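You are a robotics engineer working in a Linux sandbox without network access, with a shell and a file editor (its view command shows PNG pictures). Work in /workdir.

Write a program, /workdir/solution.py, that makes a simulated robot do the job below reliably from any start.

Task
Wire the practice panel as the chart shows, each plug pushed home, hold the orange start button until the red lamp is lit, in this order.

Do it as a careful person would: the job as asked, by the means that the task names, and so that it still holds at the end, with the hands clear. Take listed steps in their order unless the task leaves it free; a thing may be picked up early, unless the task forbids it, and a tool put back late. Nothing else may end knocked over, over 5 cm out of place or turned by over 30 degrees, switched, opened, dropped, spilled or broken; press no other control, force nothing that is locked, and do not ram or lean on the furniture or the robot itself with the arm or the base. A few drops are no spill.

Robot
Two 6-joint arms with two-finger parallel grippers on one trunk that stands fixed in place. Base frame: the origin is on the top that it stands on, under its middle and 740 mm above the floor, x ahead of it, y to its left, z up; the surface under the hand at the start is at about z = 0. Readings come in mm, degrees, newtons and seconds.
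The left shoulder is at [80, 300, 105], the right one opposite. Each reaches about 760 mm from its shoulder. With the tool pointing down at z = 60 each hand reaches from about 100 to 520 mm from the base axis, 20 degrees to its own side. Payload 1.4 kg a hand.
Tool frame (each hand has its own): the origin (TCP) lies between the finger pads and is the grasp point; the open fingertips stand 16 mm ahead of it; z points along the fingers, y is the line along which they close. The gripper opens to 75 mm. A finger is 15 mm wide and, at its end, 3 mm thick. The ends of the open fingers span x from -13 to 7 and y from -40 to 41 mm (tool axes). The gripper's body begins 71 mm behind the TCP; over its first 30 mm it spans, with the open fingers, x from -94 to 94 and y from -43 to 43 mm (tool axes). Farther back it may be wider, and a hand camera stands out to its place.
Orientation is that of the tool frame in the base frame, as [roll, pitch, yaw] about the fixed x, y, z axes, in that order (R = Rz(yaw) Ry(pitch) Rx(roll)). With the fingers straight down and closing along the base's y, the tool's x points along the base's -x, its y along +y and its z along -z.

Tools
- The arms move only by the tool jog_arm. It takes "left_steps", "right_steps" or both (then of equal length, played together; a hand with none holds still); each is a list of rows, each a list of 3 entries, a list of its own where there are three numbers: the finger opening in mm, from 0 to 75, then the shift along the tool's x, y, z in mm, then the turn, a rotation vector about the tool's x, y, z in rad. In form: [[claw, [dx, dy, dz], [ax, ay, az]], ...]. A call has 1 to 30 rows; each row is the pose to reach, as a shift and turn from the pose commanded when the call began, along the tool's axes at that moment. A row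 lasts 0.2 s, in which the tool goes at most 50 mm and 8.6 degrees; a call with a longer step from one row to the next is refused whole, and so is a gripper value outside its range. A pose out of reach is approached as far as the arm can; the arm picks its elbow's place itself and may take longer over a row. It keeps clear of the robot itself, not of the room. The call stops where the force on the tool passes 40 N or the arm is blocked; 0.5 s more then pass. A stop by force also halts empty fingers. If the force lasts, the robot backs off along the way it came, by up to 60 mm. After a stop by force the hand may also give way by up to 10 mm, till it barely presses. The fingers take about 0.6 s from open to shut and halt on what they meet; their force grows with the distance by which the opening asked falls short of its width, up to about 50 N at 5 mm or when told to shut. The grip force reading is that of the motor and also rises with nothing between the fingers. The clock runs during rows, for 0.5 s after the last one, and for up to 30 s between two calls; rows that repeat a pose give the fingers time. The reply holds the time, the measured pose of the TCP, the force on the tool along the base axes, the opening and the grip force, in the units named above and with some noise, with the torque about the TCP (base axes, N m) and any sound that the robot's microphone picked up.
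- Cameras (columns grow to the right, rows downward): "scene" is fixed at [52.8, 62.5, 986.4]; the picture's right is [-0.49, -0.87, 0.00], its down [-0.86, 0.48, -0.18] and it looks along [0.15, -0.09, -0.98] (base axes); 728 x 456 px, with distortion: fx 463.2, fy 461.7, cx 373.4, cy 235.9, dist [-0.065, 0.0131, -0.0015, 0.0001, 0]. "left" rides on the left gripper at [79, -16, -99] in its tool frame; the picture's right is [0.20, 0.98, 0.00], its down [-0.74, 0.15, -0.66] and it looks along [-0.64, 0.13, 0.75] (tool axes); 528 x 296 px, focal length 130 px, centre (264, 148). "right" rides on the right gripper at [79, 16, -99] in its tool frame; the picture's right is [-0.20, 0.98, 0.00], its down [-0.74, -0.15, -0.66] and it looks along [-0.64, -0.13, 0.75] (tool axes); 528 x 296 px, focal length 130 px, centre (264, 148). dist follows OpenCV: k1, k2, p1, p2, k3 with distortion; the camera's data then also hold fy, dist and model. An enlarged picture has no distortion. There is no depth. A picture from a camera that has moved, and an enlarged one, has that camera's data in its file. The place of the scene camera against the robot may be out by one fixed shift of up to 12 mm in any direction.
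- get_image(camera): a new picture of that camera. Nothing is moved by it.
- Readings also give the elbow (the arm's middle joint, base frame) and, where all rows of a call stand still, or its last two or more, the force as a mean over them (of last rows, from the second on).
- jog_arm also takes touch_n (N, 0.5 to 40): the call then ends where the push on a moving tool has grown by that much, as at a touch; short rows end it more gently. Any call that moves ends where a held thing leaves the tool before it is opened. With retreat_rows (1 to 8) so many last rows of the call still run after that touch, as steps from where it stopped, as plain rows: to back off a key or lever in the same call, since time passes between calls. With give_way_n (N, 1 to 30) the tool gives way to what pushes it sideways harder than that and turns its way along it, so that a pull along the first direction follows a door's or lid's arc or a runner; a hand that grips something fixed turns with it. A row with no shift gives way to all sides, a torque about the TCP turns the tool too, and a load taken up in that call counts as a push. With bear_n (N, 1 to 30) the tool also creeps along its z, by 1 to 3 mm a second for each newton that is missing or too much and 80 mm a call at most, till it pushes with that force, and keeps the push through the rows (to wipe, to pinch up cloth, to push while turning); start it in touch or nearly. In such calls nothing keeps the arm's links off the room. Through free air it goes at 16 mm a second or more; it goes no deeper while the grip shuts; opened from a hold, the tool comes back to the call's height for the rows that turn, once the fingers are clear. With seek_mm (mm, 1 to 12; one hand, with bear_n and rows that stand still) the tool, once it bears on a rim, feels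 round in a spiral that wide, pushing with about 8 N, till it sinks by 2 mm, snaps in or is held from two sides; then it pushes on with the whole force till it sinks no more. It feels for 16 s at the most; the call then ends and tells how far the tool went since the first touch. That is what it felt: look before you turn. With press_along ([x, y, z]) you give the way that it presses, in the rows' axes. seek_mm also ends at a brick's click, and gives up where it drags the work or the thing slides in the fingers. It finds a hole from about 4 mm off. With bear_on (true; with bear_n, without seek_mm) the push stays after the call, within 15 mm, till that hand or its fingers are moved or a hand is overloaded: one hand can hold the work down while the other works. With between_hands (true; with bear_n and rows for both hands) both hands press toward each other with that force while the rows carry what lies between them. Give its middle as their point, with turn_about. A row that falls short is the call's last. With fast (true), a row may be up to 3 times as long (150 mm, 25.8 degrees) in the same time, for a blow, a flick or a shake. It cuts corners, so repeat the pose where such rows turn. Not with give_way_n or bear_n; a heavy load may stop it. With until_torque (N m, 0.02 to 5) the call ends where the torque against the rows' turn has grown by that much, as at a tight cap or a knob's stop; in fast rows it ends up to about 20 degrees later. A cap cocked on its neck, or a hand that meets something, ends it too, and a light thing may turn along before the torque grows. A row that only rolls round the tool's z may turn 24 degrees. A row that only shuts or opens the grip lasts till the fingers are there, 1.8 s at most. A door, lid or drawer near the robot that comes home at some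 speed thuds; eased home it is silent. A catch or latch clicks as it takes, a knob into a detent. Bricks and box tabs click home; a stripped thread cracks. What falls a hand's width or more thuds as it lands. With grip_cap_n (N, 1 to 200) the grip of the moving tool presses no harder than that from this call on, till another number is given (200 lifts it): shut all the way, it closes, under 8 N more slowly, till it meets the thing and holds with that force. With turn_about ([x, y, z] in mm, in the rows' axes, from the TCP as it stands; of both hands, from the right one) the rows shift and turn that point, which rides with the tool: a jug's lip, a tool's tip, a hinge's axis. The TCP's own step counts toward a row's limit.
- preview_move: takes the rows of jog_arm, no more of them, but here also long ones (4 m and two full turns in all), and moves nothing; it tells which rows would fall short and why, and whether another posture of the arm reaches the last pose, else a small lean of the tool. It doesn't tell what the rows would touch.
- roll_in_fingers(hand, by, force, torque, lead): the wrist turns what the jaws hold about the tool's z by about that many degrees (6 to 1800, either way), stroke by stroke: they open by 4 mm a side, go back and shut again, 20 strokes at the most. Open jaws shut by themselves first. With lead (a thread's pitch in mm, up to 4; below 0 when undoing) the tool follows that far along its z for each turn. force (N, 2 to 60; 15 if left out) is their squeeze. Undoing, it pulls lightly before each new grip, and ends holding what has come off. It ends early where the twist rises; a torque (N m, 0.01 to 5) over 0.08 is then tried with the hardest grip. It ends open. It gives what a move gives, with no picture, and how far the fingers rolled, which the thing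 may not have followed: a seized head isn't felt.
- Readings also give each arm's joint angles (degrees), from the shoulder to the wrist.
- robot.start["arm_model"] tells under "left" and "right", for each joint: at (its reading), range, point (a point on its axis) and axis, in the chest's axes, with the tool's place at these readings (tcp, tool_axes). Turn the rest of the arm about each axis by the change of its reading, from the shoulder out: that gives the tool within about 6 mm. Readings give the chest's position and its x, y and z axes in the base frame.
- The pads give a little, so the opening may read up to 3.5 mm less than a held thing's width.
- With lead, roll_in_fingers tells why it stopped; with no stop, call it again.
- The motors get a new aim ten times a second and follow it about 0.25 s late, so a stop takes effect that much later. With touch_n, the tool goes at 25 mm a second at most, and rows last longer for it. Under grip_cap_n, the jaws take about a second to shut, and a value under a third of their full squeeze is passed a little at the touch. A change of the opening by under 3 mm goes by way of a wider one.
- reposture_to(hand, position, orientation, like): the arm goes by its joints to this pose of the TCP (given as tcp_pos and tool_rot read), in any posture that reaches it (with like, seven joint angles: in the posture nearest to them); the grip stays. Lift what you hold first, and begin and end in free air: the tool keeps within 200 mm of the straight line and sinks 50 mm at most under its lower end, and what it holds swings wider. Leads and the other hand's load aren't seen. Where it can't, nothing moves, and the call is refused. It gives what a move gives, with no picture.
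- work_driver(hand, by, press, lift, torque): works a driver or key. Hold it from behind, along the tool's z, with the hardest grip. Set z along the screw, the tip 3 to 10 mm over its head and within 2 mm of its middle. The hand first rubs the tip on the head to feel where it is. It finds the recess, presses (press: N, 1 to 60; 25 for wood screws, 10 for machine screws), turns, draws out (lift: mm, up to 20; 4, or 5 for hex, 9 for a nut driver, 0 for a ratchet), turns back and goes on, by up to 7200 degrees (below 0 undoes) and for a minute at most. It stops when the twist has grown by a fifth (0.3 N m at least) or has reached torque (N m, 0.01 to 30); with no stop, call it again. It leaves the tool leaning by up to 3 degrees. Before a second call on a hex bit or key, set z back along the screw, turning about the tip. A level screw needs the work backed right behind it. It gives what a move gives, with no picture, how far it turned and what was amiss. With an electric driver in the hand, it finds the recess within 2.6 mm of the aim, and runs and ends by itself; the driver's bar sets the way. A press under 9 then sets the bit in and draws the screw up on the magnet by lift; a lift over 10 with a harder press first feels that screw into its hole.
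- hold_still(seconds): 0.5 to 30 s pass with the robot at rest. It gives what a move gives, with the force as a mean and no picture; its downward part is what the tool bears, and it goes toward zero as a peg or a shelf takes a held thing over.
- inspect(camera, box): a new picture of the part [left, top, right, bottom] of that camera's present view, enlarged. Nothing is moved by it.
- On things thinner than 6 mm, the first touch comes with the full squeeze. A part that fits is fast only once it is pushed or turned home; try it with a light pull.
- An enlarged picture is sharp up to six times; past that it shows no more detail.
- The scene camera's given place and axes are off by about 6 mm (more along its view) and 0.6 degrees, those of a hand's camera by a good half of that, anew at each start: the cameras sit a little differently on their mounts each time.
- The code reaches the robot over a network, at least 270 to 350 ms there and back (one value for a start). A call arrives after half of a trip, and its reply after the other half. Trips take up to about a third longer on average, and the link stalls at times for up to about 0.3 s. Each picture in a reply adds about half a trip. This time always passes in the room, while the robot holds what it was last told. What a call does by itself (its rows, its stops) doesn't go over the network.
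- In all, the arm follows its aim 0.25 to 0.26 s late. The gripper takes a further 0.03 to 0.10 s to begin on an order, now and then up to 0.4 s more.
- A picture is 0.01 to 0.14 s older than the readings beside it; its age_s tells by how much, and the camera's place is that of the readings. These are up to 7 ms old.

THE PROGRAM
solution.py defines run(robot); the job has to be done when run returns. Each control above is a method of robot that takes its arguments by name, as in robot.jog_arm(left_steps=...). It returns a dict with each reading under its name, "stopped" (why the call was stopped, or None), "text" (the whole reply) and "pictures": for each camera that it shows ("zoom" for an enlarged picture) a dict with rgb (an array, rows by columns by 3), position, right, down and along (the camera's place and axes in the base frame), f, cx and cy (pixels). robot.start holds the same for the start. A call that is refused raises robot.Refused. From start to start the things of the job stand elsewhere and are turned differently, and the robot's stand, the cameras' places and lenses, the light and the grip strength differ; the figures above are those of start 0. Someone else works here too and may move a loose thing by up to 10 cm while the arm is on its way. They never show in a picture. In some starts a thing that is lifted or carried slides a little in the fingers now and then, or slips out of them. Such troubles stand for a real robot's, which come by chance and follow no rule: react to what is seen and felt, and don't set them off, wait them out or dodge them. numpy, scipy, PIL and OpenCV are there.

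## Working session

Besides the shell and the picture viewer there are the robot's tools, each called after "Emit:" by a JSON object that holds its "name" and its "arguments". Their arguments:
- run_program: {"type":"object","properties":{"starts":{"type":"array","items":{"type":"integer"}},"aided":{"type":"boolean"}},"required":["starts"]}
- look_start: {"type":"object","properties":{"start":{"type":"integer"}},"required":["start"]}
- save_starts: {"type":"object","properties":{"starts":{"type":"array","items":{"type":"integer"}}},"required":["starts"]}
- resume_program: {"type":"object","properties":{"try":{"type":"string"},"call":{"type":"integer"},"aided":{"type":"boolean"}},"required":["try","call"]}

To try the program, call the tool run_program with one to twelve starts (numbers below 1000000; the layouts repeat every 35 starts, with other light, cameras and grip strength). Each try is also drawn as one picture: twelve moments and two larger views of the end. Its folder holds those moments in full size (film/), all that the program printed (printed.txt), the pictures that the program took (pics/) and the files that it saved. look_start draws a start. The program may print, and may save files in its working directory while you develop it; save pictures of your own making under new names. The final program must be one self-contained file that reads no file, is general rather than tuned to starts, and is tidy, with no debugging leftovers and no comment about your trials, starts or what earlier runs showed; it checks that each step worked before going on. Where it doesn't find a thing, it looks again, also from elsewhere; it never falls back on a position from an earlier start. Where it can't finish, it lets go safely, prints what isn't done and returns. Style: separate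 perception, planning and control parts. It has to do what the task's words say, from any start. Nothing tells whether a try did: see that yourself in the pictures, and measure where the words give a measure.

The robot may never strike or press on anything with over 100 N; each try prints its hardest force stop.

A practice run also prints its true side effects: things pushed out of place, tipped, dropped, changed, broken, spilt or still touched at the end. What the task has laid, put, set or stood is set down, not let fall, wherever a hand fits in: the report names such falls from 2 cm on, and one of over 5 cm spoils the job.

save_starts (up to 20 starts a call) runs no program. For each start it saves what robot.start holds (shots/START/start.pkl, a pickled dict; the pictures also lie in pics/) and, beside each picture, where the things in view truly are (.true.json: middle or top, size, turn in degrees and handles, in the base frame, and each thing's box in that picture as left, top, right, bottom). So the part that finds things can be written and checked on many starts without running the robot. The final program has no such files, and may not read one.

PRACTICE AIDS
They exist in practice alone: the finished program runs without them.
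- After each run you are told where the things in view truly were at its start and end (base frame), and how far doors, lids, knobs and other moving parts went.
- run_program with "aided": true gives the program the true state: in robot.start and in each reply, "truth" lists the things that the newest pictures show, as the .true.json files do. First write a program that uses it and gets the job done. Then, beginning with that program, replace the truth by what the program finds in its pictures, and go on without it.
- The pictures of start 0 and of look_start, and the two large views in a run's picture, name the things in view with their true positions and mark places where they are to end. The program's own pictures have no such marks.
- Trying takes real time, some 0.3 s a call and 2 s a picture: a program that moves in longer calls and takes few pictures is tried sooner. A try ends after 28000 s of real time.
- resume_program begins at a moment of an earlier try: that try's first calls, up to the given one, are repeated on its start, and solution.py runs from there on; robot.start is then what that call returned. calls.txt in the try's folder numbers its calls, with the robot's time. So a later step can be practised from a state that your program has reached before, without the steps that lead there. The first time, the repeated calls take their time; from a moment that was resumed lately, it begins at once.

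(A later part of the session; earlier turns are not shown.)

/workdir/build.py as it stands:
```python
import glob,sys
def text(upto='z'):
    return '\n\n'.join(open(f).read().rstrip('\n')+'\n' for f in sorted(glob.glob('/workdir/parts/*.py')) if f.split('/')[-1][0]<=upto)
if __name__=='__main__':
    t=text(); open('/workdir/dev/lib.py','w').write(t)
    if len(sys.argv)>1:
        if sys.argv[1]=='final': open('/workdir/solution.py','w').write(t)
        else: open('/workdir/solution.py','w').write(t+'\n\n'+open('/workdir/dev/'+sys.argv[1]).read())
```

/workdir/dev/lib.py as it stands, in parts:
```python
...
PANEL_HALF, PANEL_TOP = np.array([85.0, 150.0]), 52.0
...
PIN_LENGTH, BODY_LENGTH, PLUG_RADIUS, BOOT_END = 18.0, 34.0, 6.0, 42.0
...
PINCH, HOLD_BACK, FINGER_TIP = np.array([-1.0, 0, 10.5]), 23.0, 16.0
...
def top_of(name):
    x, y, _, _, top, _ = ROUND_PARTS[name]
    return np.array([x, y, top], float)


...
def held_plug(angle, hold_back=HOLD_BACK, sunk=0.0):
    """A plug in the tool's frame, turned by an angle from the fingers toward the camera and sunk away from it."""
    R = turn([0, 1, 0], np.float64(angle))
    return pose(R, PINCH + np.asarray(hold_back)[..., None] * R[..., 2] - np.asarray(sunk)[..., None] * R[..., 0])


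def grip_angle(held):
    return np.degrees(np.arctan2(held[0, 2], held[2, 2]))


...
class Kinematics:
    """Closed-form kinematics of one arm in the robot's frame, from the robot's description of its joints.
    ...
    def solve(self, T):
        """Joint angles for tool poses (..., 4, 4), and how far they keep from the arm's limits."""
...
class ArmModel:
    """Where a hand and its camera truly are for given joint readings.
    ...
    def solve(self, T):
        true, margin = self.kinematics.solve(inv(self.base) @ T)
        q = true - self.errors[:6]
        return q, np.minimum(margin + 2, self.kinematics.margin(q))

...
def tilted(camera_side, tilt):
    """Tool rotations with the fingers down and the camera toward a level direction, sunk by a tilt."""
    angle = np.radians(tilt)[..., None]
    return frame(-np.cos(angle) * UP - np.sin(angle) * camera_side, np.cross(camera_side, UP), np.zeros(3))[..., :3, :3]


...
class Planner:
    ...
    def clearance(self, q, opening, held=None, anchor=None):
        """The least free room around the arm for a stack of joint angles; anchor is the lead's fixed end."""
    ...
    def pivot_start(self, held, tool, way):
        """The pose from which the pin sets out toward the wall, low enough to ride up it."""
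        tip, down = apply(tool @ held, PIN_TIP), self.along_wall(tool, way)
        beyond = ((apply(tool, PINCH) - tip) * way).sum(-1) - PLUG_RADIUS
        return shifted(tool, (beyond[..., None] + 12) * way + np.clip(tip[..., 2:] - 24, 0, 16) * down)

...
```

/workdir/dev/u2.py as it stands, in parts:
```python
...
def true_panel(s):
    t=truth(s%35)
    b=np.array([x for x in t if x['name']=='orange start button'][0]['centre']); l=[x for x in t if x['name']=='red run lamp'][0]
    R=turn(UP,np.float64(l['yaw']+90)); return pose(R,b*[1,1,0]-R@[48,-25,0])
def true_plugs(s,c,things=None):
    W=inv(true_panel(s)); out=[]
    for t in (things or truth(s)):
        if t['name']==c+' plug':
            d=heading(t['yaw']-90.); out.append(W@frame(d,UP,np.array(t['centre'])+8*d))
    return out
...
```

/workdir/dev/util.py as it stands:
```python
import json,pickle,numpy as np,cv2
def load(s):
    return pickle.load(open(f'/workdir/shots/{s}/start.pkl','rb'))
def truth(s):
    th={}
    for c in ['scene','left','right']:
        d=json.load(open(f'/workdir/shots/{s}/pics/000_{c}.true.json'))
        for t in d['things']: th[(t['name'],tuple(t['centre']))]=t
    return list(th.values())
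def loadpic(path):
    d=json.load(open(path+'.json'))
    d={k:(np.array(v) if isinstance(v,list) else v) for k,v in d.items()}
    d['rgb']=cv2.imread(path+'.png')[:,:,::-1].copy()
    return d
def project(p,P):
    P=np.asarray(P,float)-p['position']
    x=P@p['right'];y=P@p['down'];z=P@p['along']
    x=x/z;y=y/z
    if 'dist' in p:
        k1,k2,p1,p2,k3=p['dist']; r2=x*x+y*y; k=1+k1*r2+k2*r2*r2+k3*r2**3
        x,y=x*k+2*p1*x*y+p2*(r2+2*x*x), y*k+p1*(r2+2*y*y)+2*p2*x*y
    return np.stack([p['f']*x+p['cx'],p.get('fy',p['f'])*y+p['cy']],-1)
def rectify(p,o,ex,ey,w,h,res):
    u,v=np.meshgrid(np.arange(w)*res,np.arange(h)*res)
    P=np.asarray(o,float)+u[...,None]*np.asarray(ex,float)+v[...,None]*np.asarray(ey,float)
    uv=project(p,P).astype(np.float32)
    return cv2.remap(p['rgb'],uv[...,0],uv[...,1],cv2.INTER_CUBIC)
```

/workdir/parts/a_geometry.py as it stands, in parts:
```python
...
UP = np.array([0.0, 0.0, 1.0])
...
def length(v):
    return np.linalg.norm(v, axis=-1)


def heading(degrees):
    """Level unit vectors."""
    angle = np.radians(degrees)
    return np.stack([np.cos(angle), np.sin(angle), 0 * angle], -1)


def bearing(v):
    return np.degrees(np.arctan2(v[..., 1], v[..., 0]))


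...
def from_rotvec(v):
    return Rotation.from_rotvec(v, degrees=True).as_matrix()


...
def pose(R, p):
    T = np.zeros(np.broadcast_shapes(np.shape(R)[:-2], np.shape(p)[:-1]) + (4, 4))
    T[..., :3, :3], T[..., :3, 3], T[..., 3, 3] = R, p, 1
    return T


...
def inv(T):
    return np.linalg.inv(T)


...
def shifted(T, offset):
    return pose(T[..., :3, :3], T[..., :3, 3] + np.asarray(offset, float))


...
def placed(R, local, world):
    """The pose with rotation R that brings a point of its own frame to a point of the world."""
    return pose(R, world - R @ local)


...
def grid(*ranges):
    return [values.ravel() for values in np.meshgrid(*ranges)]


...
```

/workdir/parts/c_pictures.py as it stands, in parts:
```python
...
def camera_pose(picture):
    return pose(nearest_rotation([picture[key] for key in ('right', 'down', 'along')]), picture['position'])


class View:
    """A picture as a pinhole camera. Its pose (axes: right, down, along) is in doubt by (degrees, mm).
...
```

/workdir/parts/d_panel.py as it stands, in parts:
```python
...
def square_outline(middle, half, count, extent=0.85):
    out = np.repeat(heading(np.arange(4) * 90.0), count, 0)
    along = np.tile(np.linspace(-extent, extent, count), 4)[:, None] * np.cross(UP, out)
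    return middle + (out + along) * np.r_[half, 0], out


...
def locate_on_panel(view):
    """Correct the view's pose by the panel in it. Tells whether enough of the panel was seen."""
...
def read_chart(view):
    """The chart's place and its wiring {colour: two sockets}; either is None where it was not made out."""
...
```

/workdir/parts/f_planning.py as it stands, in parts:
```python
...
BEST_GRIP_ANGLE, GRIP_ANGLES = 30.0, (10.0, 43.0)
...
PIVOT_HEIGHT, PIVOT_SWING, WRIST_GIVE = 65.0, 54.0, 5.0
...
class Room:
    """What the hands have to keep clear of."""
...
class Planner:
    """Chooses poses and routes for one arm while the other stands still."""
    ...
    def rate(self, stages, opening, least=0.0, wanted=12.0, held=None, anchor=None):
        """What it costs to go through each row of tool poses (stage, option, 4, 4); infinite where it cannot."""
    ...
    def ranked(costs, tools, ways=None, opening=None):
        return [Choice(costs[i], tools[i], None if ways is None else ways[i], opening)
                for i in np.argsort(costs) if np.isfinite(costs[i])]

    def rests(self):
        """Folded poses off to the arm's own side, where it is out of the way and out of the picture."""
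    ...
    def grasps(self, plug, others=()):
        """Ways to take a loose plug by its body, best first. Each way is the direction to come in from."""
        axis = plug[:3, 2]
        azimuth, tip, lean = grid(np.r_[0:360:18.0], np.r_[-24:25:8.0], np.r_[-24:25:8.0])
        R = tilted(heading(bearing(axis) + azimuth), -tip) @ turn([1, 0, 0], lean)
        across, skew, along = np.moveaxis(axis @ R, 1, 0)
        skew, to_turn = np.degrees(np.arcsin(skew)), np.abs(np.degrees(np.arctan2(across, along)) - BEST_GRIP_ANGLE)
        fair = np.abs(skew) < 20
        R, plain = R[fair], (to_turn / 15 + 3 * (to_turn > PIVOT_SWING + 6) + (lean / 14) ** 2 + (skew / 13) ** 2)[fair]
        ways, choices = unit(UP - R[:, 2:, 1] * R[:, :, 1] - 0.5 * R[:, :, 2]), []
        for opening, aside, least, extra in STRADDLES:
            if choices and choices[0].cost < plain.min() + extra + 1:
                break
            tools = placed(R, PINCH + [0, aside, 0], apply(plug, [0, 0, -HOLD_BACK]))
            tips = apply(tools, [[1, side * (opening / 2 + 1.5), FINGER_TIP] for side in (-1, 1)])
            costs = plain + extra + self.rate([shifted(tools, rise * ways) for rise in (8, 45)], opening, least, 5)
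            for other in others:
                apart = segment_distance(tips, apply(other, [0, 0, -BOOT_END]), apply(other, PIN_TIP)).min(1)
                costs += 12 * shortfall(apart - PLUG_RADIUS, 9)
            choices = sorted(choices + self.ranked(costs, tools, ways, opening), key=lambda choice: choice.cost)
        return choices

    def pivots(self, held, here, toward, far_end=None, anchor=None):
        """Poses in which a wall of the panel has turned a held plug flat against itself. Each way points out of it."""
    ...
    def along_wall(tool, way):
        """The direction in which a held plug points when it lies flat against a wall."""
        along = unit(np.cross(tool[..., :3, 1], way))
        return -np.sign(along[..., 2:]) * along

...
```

```bash
cd /workdir && sed -i 's/skew, to_turn = np.degrees(np.arcsin(skew)), np.abs/skew, to_turn = np.degrees(np.arcsin(skew.clip(-1, 1))), np.abs/' parts/f_planning.py && python build.py && cd dev && cat > t19.py <<'E'
from u2 import *
class A:
    def __init__(s,st,h,R):
        k=Kinematics(st['arm_model'][h],np.array(st['chest position'])); T=pose(Rotation.from_euler('xyz',st[h+'_tool_rot'],degrees=True).as_matrix(),st[h+'_tcp_pos'])
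        s.model=ArmModel(k,R,inv(T)@camera_pose(st['pictures'][h])); s.q=k.solve(T)[0]
    tool=property(lambda s:s.model.tool(s.q)); camera=property(lambda s:s.tool@s.model.seat)
def setup(s):
    st=load(s); R=inv(true_panel(s))
    pic=st['pictures']['scene']; v=View(pic,R@camera_pose(pic),(0.7,12)); locate_on_panel(v); place,_=read_chart(v)
    room=Room(R[:3,3],place); arms={h:A(st,h,R) for h in ('left','right')}
    P={h:Planner(room,arms[h],arms['right' if h=='left' else 'left']) for h in arms}
    for h in arms: arms[h].q=arms[h].model.solve(P[h].rests()[0].tool)[0]
    return room,arms,P
if __name__=='__main__':
  for s in map(int,sys.argv[1:]):
    room,arms,P=setup(s)
    for h,c in(('left','yellow'),('right','green')):
        T=true_plugs(s,c); here=T[0][:3,3]; print(s,h,'foot',arms[h].model.foot,'here',here,'far',T[1][:3,3])
        ch=P[h].pivots(held_plug(68.),here,top_of('FUSE 2' if h=='left' else 'RUN X1'),T[1][:3,3]); seen={}
        for x in ch:
            k=tuple(x.way.round().astype(int)[:2]); seen.setdefault(k,[]).append(x)
        for k,v in seen.items():
            for x in v[:2]: print('   ',k,len(v),'cost %.1f'%x.cost,x.tool[:3,3],'d',P[h].along_wall(x.tool,x.way),'q',arms[h].model.solve(x.tool)[0])
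E
python t19.py 8 15 34 11
```

```text
8 left foot [-225.  290.    0.] here [ -0.4 255.9   6. ] far [ 17.6 211.9   6. ]
    (np.int64(1), np.int64(0)) 91 cost 4.4 [ 85.7 120.   74.1] d [ 0.  0. -1.] q [ 31.2   7.4 108.9  42.  102.7  28.8]
    (np.int64(1), np.int64(0)) 91 cost 4.8 [ 85.7 128.8  74.5] d [ 0.  -0.3 -1. ] q [ 22.7   1.  117.9  32.3  87.   26.8]
    (np.int64(0), np.int64(-1)) 73 cost 17.9 [ -17.  -150.7   74.1] d [ 0. -0. -1.] q [ 63.1  37.1  67.5  52.8  79.  -24.7]
    (np.int64(0), np.int64(-1)) 73 cost 18.0 [ -34.  -150.7   74.1] d [ 0. -0. -1.] q [ 65.   35.1  70.9  51.1  79.7 -22.9]
8 right foot [-225. -310.    0.] here [  12. -196.    6.] far [  12. -244.    6.]
    (np.int64(1), np.int64(0)) 85 cost 3.7 [  85.7 -120.    74.1] d [ 0.  0. -1.] q [ 34.1   9.9 105.9  43.1 103.7  31.6]
    (np.int64(1), np.int64(0)) 85 cost 3.9 [  85.7 -128.8   74.5] d [ 0.   0.3 -1. ] q [ 26.1   2.8 116.1  32.2  88.6  29.8]
    (np.int64(0), np.int64(1)) 64 cost 18.5 [-51.  150.7  74.1] d [-0.  0. -1.] q [ 68.   38.   66.2  52.4  80.9 -20.1]
    (np.int64(0), np.int64(1)) 64 cost 18.6 [-68.  150.7  74.1] d [-0.  0. -1.] q [ 70.   36.3  69.   51.   81.7 -18.3]
15 left foot [-225.  290.    0.] here [-59.4 236.1   6. ] far [-78.4 192.1   6. ]
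    (np.int64(1), np.int64(0)) 90 cost 6.5 [ 85.7 120.   74.1] d [ 0.  0. -1.] q [ 31.2   7.4 108.8  42.  102.7  28.8]
    (np.int64(1), np.int64(0)) 90 cost 6.9 [ 85.7 128.8  74.5] d [ 0.  -0.3 -1. ] q [ 22.7   1.  117.9  32.3  86.9  26.8]
    (np.int64(0), np.int64(-1)) 73 cost 16.7 [ -68.  -150.7   74.1] d [ 0. -0. -1.] q [ 69.1  31.6  76.4  48.5  81.3 -19.1]
    (np.int64(0), np.int64(-1)) 73 cost 16.8 [ -51.  -150.7   74.1] d [ 0. -0. -1.] q [ 67.   33.2  73.8  49.8  80.5 -21. ]
15 right foot [-225. -310.    0.] here [-136.1 -171.9    6. ] far [-167.1 -207.9    6. ]
    (np.int64(1), np.int64(0)) 85 cost 10.4 [  85.7 -120.    74.1] d [ 0.  0. -1.] q [ 34.2   9.9 105.9  43.1 103.7  31.6]
    (np.int64(1), np.int64(0)) 85 cost 10.8 [  85.7 -128.8   74.5] d [ 0.   0.3 -1. ] q [ 26.1   2.8 116.1  32.3  88.6  29.8]
    (np.int64(0), np.int64(1)) 64 cost 17.0 [-68.  150.7  74.1] d [-0.  0. -1.] q [ 70.   36.3  69.   51.1  81.7 -18.3]
    (np.int64(0), np.int64(1)) 64 cost 17.3 [-51.  150.7  74.1] d [-0.  0. -1.] q [ 68.   38.   66.1  52.5  80.9 -20.1]
34 left foot [-225.   289.9    0. ] here [-144.   216.1    6. ] far [-144.   168.1    6. ]
    (np.int64(1), np.int64(0)) 91 cost 9.7 [ 85.7 120.   74.1] d [ 0.  0. -1.] q [ 31.2   7.4 108.9  42.  102.7  28.8]
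    (np.int64(1), np.int64(0)) 91 cost 10.1 [ 85.7 128.8  74.5] d [ 0.  -0.3 -1. ] q [ 22.7   1.  117.9  32.3  86.9  26.8]
    (np.int64(0), np.int64(-1)) 73 cost 15.9 [ -68.  -150.7   74.1] d [ 0. -0. -1.] q [ 69.1  31.5  76.5  48.4  81.3 -19.1]
    (np.int64(0), np.int64(-1)) 73 cost 16.2 [ -51.  -150.7   74.1] d [ 0. -0. -1.] q [ 67.   33.2  73.9  49.7  80.5 -21. ]
34 right foot [-225.  -310.1    0. ] here [ -96.9 -184.     6. ] far [-120.9 -226.     6. ]
    (np.int64(1), np.int64(0)) 85 cost 8.5 [  85.7 -120.    74.1] d [ 0.  0. -1.] q [ 34.2   9.9 105.9  43.1 103.7  31.6]
    (np.int64(1), np.int64(0)) 85 cost 8.8 [  85.7 -128.8   74.5] d [ 0.   0.3 -1. ] q [ 26.1   2.8 116.1  32.2  88.6  29.8]
    (np.int64(0), np.int64(1)) 64 cost 17.4 [-68.  150.7  74.1] d [-0.  0. -1.] q [ 70.   36.3  69.   51.1  81.7 -18.3]
    (np.int64(0), np.int64(1)) 64 cost 17.6 [-51.  150.7  74.1] d [-0.  0. -1.] q [ 68.   38.   66.1  52.5  80.9 -20.1]
11 left foot [-225.  290.    0.] here [-141.8  233.8    6. ] far [-116.9  192.9    6. ]
    (np.int64(1), np.int64(0)) 90 cost 9.0 [ 85.7 120.   74.1] d [ 0.  0. -1.] q [ 31.3   7.4 108.8  42.  102.7  28.8]
    (np.int64(1), np.int64(0)) 90 cost 9.4 [ 85.7 128.8  74.5] d [ 0.  -0.3 -1. ] q [ 22.7   1.  117.9  32.3  87.   26.9]
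    (np.int64(0), np.int64(-1)) 73 cost 17.0 [ -68.  -150.7   74.1] d [ 0. -0. -1.] q [ 69.1  31.6  76.5  48.5  81.3 -19.1]
    (np.int64(0), np.int64(-1)) 73 cost 17.1 [ -51.  -150.7   74.1] d [ 0. -0. -1.] q [ 67.   33.2  73.8  49.7  80.5 -21. ]
11 right foot [-225. -310.    0.] here [-124.6 -189.6    6. ] far [-109.6 -235.6    6. ]
    (np.int64(1), np.int64(0)) 85 cost 8.7 [  85.7 -120.    74.1] d [ 0.  0. -1.] q [ 34.1   9.9 106.   43.1 103.7  31.6]
    (np.int64(1), np.int64(0)) 85 cost 9.1 [  85.7 -128.8   74.5] d [ 0.   0.3 -1. ] q [ 26.1   2.8 116.1  32.2  88.6  29.8]
    (np.int64(0), np.int64(1)) 64 cost 17.9 [-68.  150.7  74.1] d [-0.  0. -1.] q [ 69.9  36.3  69.   51.1  81.7 -18.3]
    (np.int64(0), np.int64(1)) 64 cost 18.1 [-51.  150.7  74.1] d [-0.  0. -1.] q [ 68.   38.   66.2  52.5  80.9 -20.1]
```

```bash
cd /workdir/dev && ls -t *.py | head -12; grep -l swing *.py; cat > t20.py <<'E'
from t19 import *
room,arms,P=setup(8); pl=P['left']; m=arms['left'].model
for x in (-68,0,68):
  for slant in (-45,-30,-15,0,15,30,45):
    way=np.array([0,1.,0]); S=from_rotvec(slant*way); R=S@tilted(-way,np.float64(25.)); site=np.array([x,150,65])+6*way+25*S[:,2]*[1,1,0]+abs(slant)/22*UP
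    T=placed(R,PINCH,site); q,mg=m.solve(T); held=held_plug(68.); st=pl.pivot_start(held,T,way); q2,mg2=m.solve(st); q3,mg3=m.solve(shifted(st,45*UP))
    print(x,slant,q,'margin %.1f %.1f %.1f'%(mg,mg2,mg3),'clear',pl.clearance(np.array([q,q2,q3]),12),pl.clearance(q2[None],12,held))
E
python t20.py
```

```text
t19.py
lib.py
mock.py
x1.py
hooks.py
loops.py
t18.py
t17.py
lay2.py
t16.py
t15.py
t14.py
lib.py
-68 -45 [  85.5   -8.8  138.1   80.8  132.2 -162.1] margin -44.1 -51.2 -51.2 clear [ 4.3  4.  17.8] [4.]
-68 -30 [ 71.9 -13.2 133.3  78.3 124.2 174.4] margin -56.4 -48.3 -48.3 clear [ 4.  22.3 38.5] [10.9]
-68 -15 [ 58.4 -10.4 126.8  78.7 114.9 155.1] margin -37.1 -29.8 -29.8 clear [ 4.5 26.9 51. ] [10.9]
-68 0 [ 47.2  -2.4 118.8  82.4 106.7 140. ] margin -22.0 -15.6 -15.6 clear [ 5.6 28.7 52.8] [10.9]
-68 15 [ 39.    8.5 109.6  89.1 100.4 128.2] margin -10.2 -5.0 -7.1 clear [ 4.5 26.9 51. ] [10.9]
-68 30 [ 33.3  20.7  99.8  97.4  96.  118.5] margin -9.4 -4.2 -14.0 clear [ 4.  24.2 49.4] [10.9]
-68 45 [ 29.4  33.2  90.3 106.6  93.  110.4] margin -18.6 -13.1 -22.3 clear [ 4.  13.6 51.3] [10.9]
0 -45 [ 64.4 -11.5 138.   62.8 139.5 169.2] margin -51.2 -37.7 -37.7 clear [ 4.  21.7 51.3] [10.9]
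0 -30 [ 54.   -9.9 129.9  65.5 128.  152.7] margin -34.7 -24.5 -24.5 clear [ 4.  24.2 49.4] [10.9]
0 -15 [ 44.6  -2.8 119.7  71.5 117.8 140. ] margin -22.0 -14.2 -14.2 clear [ 4.5 26.9 51. ] [10.9]
0 0 [ 37.    7.6 108.1  80.  109.7 129.8] margin -11.8 -5.6 -5.6 clear [ 5.6 28.7 52.8] [10.9]
0 15 [ 31.4  19.9  95.   90.8 103.8 121.2] margin -3.2 1.5 -7.5 clear [ 4.5 25.4 51. ] [10.9]
0 30 [ 27.5  33.3  81.  103.   99.6 113.9] margin -15.0 -8.8 -18.3 clear [ 4.  13.5 49.4] [10.9]
0 45 [ 24.7  47.3  66.3 116.2  96.7 107.3] margin -28.2 -21.3 -30.1 clear [ 4.   2.7 47.4] [2.7]
68 -45 [ 48.7  -8.2 135.3  43.5 139.5 144.8] margin -26.8 -14.5 -14.5 clear [ 4.  21.7 51.3] [10.9]
68 -30 [ 41.6  -2.4 123.2  54.9 128.1 136.9] margin -18.9 -9.7 -9.7 clear [ 4.  24.2 49.4] [10.9]
68 -15 [ 35.2   7.1 109.3  67.  118.7 129.4] margin -11.4 -4.5 -4.5 clear [ 4.5 26.9 51. ] [10.9]
68 0 [ 30.1  19.1  93.6  80.5 111.5 122.6] margin -4.6 0.9 0.9 clear [ 5.6 28.7 52.8] [10.9]
68 15 [ 26.2  33.1  75.4  95.9 106.  116.3] margin -7.9 -1.8 -11.6 clear [ 4.5 26.9 51. ] [10.9]
68 30 [ 23.3  49.8  52.9 113.9 102.1 110.5] margin -25.9 -17.6 -27.5 clear [ 4.  25.5 49.5] [10.9]
68 45 [ 21.2  74.9  13.8 140.8  99.3 105. ] margin -52.8 -36.4 -48.9 clear [ 3.9 25.8 48.3] [10.9]
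```

```bash
cd /workdir && cat > dev/ed.py <<'E'
class Ed:
    def __init__(s,p): s.path='/workdir/'+p; s.s=open(s.path).read()
    def sub(s,old,new):
        assert s.s.count(old)==1,(s.s.count(old),old); s.s=s.s.replace(old,new); s.save(); return s
    def between(s,a,b,new):
        assert s.s.count(a)==1,(s.s.count(a),a)
        i=s.s.index(a); j=s.s.index(b,i); s.s=s.s[:i]+new+s.s[j:]; s.save(); return s
    def save(s): open(s.path,'w').write(s.s)
E
cd dev && python - <<'E'
from ed import Ed
e=Ed('parts/f_planning.py')
e.between("    def pivots(self","    @staticmethod\n    def along_wall",'''    def pivots(self, held, here, toward, far_end=None, anchor=None):
        """Poses in which a wall of the panel has turned a held plug flat against itself. Each way leads back from it.

        To spare the wrist, the plug may slant along the wall and the hand may come at the wall askew."""
        angle = grip_angle(held)
        turned = np.clip(BEST_GRIP_ANGLE - WRIST_GIVE * np.sign(angle - BEST_GRIP_ANGLE) - angle, -PIVOT_SWING, PIVOT_SWING)
        walls, outs = square_outline(PIVOT_HEIGHT * UP, PANEL_HALF, 9, 0.8)
        site, slant, askew, extra = grid(np.arange(len(walls)), [-15.0, 0, 15], np.r_[-32:33:8.0], [0.0, 10.0])
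        slanting, level = from_rotvec(slant[:, None] * outs[site]), heading(bearing(outs[site]) + askew)
        R = slanting @ tilted(np.sign(turned) * level, angle + turned - np.sign(turned) * extra)
        sites = walls[site] + PLUG_RADIUS * outs[site] + 25 * slanting[:, :, 2] * [1, 1, 0]
        costs = length(sites - here) / 60 + length(sites - toward) / 150 + 1.5 * (extra > 0) + (slant / 25) ** 2 + (askew / 18) ** 2
        costs += 0 if far_end is None else np.maximum(length(sites - far_end) - 150, 0) / 25
        tools, ways = placed(R, PINCH, sites), (slanting @ level[:, :, None])[:, :, 0]
        start = self.pivot_start(held, tools, ways)
        costs += self.rate([tools, start, shifted(start, 45 * UP)], 2 * PLUG_RADIUS, 0, 6, anchor=anchor)
        able = np.isfinite(costs)
        return self.ranked(costs[able] + self.rate([start[able]], 2 * PLUG_RADIUS, 0, 6, held) / 2, tools[able], ways[able])

''')
E
cd .. && python build.py && cd dev && sed -i 's/k=tuple(x.way.round().astype(int)\[:2\])/k=tuple(x.way.round().astype(int)[:2].tolist())/; s/x.tool\[:3,3\],.d./x.tool[:3,3],x.way,"d"/; s/for k,v in seen.items():/for k,v in list(seen.items())[:2]:/' t19.py && time python t19.py 8 15 34 11 2 5
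```

```text
8 left foot [-225.  290.    0.] here [ -0.4 255.9   6. ] far [ 17.6 211.9   6. ]
    (1, 0) 316 cost 4.0 [ 85.7 120.   74.1] [1. 0. 0.] d [ 0.  0. -1.] q [ 31.2   7.4 108.9  42.  102.7  28.8]
    (1, 0) 316 cost 4.2 [ 85.7 120.7  74.1] [ 1.  -0.1  0. ] d [-0. -0. -1.] q [ 30.5   6.6 110.   40.1  99.3  20.5]
    (0, 1) 38 cost 4.8 [ 32.5 150.9  74.1] [0.3 1.  0. ] d [-0.  0. -1.] q [ 34.    9.5 105.4  73.3 113.7 109.8]
    (0, 1) 38 cost 4.8 [ 49.5 150.9  74.1] [0.3 1.  0. ] d [-0.  0. -1.] q [ 32.3  12.4 101.9  73.2 113.9 107.9]
8 right foot [-225. -310.    0.] here [  12. -196.    6.] far [  12. -244.    6.]
    (1, 0) 299 cost 3.3 [  85.7 -120.    74.1] [1. 0. 0.] d [ 0.  0. -1.] q [ 34.1   9.9 105.9  43.1 103.7  31.6]
    (1, 0) 299 cost 3.5 [  85.7 -120.7   74.1] [1.  0.1 0. ] d [-0.  0. -1.] q [ 33.4   9.  107.2  41.  100.4  23.3]
    (0, -1) 24 cost 4.2 [  66.5 -150.9   74.1] [ 0.3 -1.   0. ] d [ 0.  0. -1.] q [ 33.6  18.   94.8  75.3 113.7 109.3]
    (0, -1) 24 cost 4.3 [  49.5 -150.9   74.1] [ 0.3 -1.   0. ] d [ 0.  0. -1.] q [ 35.3  15.1  98.5  75.1 113.5 111.1]
15 left foot [-225.  290.    0.] here [-59.4 236.1   6. ] far [-78.4 192.1   6. ]
    (0, 1) 38 cost 5.0 [ 32.5 150.9  74.1] [0.3 1.  0. ] d [-0.  0. -1.] q [ 34.    9.5 105.3  73.4 113.7 109.8]
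    (0, 1) 38 cost 5.2 [ 49.5 150.9  74.1] [0.3 1.  0. ] d [-0.  0. -1.] q [ 32.3  12.3 101.9  73.2 113.9 107.9]
    (-1, 0) 51 cost 5.9 [-86.1  92.2  74.1] [-0.9 -0.4  0. ] d [-0.  0. -1.] q [  48.1   -1.5  117.2   72.5   66.3 -109.6]
    (-1, 0) 51 cost 6.2 [-86.1  62.2  74.1] [-0.9 -0.4  0. ] d [-0.  0. -1.] q [  52.3    2.9  112.6   70.8   65.8 -105.1]
15 right foot [-225. -310.    0.] here [-136.1 -171.9    6. ] far [-167.1 -207.9    6. ]
    (-1, 0) 57 cost 5.3 [-86.1 -92.2  74.1] [-0.9  0.4  0. ] d [ 0.  0. -1.] q [  50.9    1.4  114.2   71.3   65.9 -106.5]
    (-1, 0) 57 cost 5.5 [ -86.1 -122.2   74.1] [-0.9  0.4  0. ] d [ 0.  0. -1.] q [  46.5   -2.9  118.6   73.2   66.5 -111.4]
    (-1, 1) 59 cost 6.3 [ -86.5 -122.8   74.1] [-0.8  0.5  0. ] d [ 0.  0. -1.] q [  46.1   -5.   120.3   70.1   65.6 -103.1]
    (-1, 1) 59 cost 6.6 [-86.5 -92.8  74.1] [-0.8  0.5  0. ] d [ 0.  0. -1.] q [ 50.7  -0.6 116.2  67.8  65.2 -98. ]
34 left foot [-225.   289.9    0. ] here [-144.   216.1    6. ] far [-144.   168.1    6. ]
    (-1, 0) 52 cost 5.7 [-86.1  92.2  74.1] [-0.9 -0.4  0. ] d [-0.  0. -1.] q [  48.    -1.5  117.2   72.5   66.3 -109.7]
    (-1, 0) 52 cost 6.0 [-86.1  62.2  74.1] [-0.9 -0.4  0. ] d [-0.  0. -1.] q [  52.3    2.9  112.7   70.7   65.8 -105.1]
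    (0, 1) 38 cost 5.9 [-19.2 151.1  74.1] [0.4 0.9 0. ] d [-0.  0. -1.] q [ 40.7  -0.3 116.1  71.9 113.9 108.3]
    (0, 1) 38 cost 6.1 [-36.2 151.1  74.1] [0.4 0.9 0. ] d [-0.  0. -1.] q [ 43.3  -2.8 118.5  73.1 113.5 111.2]
34 right foot [-225.  -310.1    0. ] here [ -96.9 -184.     6. ] far [-120.9 -226.     6. ]
    (-1, 0) 57 cost 5.3 [-86.1 -92.2  74.1] [-0.9  0.4  0. ] d [ 0.  0. -1.] q [  50.9    1.5  114.2   71.2   65.9 -106.5]
    (-1, 0) 57 cost 5.4 [ -86.1 -122.2   74.1] [-0.9  0.4  0. ] d [ 0.  0. -1.] q [  46.5   -2.9  118.6   73.2   66.5 -111.4]
    (0, -1) 24 cost 5.5 [  -2.2 -151.1   74.1] [ 0.4 -0.9  0. ] d [ 0.  0. -1.] q [ 41.6   5.4 110.1  72.6 113.8 109.3]
    (0, -1) 24 cost 5.7 [ -19.2 -151.1   74.1] [ 0.4 -0.9  0. ] d [ 0.  0. -1.] q [ 44.    3.  112.7  73.4 113.4 111.9]
11 left foot [-225.  290.    0.] here [-141.8  233.8    6. ] far [-116.9  192.9    6. ]
    (-1, 0) 51 cost 6.0 [-86.1  92.2  74.1] [-0.9 -0.4  0. ] d [-0.  0. -1.] q [  48.1   -1.5  117.2   72.5   66.3 -109.7]
    (-1, 0) 51 cost 6.3 [-86.1  62.2  74.1] [-0.9 -0.4  0. ] d [-0.  0. -1.] q [  52.3    3.   112.6   70.7   65.8 -105.1]
    (0, 1) 38 cost 6.0 [-19.2 151.1  74.1] [0.4 0.9 0. ] d [-0.  0. -1.] q [ 40.8  -0.3 116.   71.9 113.9 108.4]
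    (0, 1) 38 cost 6.2 [-36.2 151.1  74.1] [0.4 0.9 0. ] d [-0.  0. -1.] q [ 43.4  -2.8 118.4  73.1 113.5 111.2]
11 right foot [-225. -310.    0.] here [-124.6 -189.6    6. ] far [-109.6 -235.6    6. ]
    (-1, 0) 57 cost 5.6 [ -86.1 -122.2   74.1] [-0.9  0.4  0. ] d [ 0.  0. -1.] q [  46.5   -2.9  118.6   73.2   66.5 -111.4]
    (-1, 0) 57 cost 5.7 [-86.1 -92.2  74.1] [-0.9  0.4  0. ] d [ 0.  0. -1.] q [  50.9    1.5  114.2   71.2   65.9 -106.5]
    (0, -1) 24 cost 5.8 [  -2.2 -151.1   74.1] [ 0.4 -0.9  0. ] d [ 0.  0. -1.] q [ 41.6   5.4 110.1  72.6 113.8 109.3]
    (0, -1) 24 cost 6.1 [ -19.2 -151.1   74.1] [ 0.4 -0.9  0. ] d [ 0.  0. -1.] q [ 44.    3.  112.7  73.4 113.4 111.9]
2 left foot [-224.9  389.9    0. ] here [-156.1  136.6    6. ] far [-167.8   90.8    6. ]
    (-1, 0) 63 cost 3.8 [-85.9 121.5  74.1] [-1.  -0.3  0. ] d [ 0. -0. -1.] q [  57.1   11.3  103.2   73.2   66.1 -108.5]
    (-1, 0) 63 cost 3.8 [-85.9  91.5  74.1] [-1.  -0.3  0. ] d [ 0. -0. -1.] q [  59.9   16.4   96.7   73.3   65.8 -105.5]
    (-1, -1) 32 cost 5.9 [-86.5 122.8  74.1] [-0.8 -0.5  0. ] d [ 0. -0. -1.] q [ 56.8   7.2 107.8  65.5  65.  -91.3]
    (-1, -1) 32 cost 5.9 [-86.5  92.8  74.1] [-0.8 -0.5  0. ] d [ 0. -0. -1.] q [ 59.7  12.3 101.8  65.1  65.  -88.1]
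2 right foot [-224.9 -210.1    0. ] here [-172.9  -78.5    6. ] far [-163.9 -125.5    6. ]
    (0, -1) 123 cost 4.7 [ -34.7 -150.7   74.1] [ 0.1 -1.   0. ] d [ 0.  0. -1.] q [ 25.7 -11.2 125.7  73.5 113.7 109.4]
    (0, -1) 123 cost 4.9 [ -69.5 -150.9   74.1] [ 0.3 -1.   0. ] d [ 0.  0. -1.] q [ 31.  -19.7 131.8  74.8 114.1 106.5]
    (-1, 0) 32 cost 6.0 [-86.1  -2.2  74.1] [-0.9  0.4  0. ] d [ 0.  0. -1.] q [  49.6   -0.1  115.8   71.8   66.1 -108. ]
    (-1, 0) 32 cost 6.4 [-86.1 -32.2  74.1] [-0.9  0.4  0. ] d [ 0.  0. -1.] q [  44.8   -4.3  119.9   73.9   66.8 -113.1]Traceback (most recent call last):
  File "/workdir/dev/t19.py", line 18, in <module>
    T=true_plugs(s,c); here=T[0][:3,3]; print(s,h,'foot',arms[h].model.foot,'here',here,'far',T[1][:3,3])
                                                                                              ~^^^
IndexError: list index out of range

real	0m6.564s
user	0m6.476s
sys	0m0.280s
```

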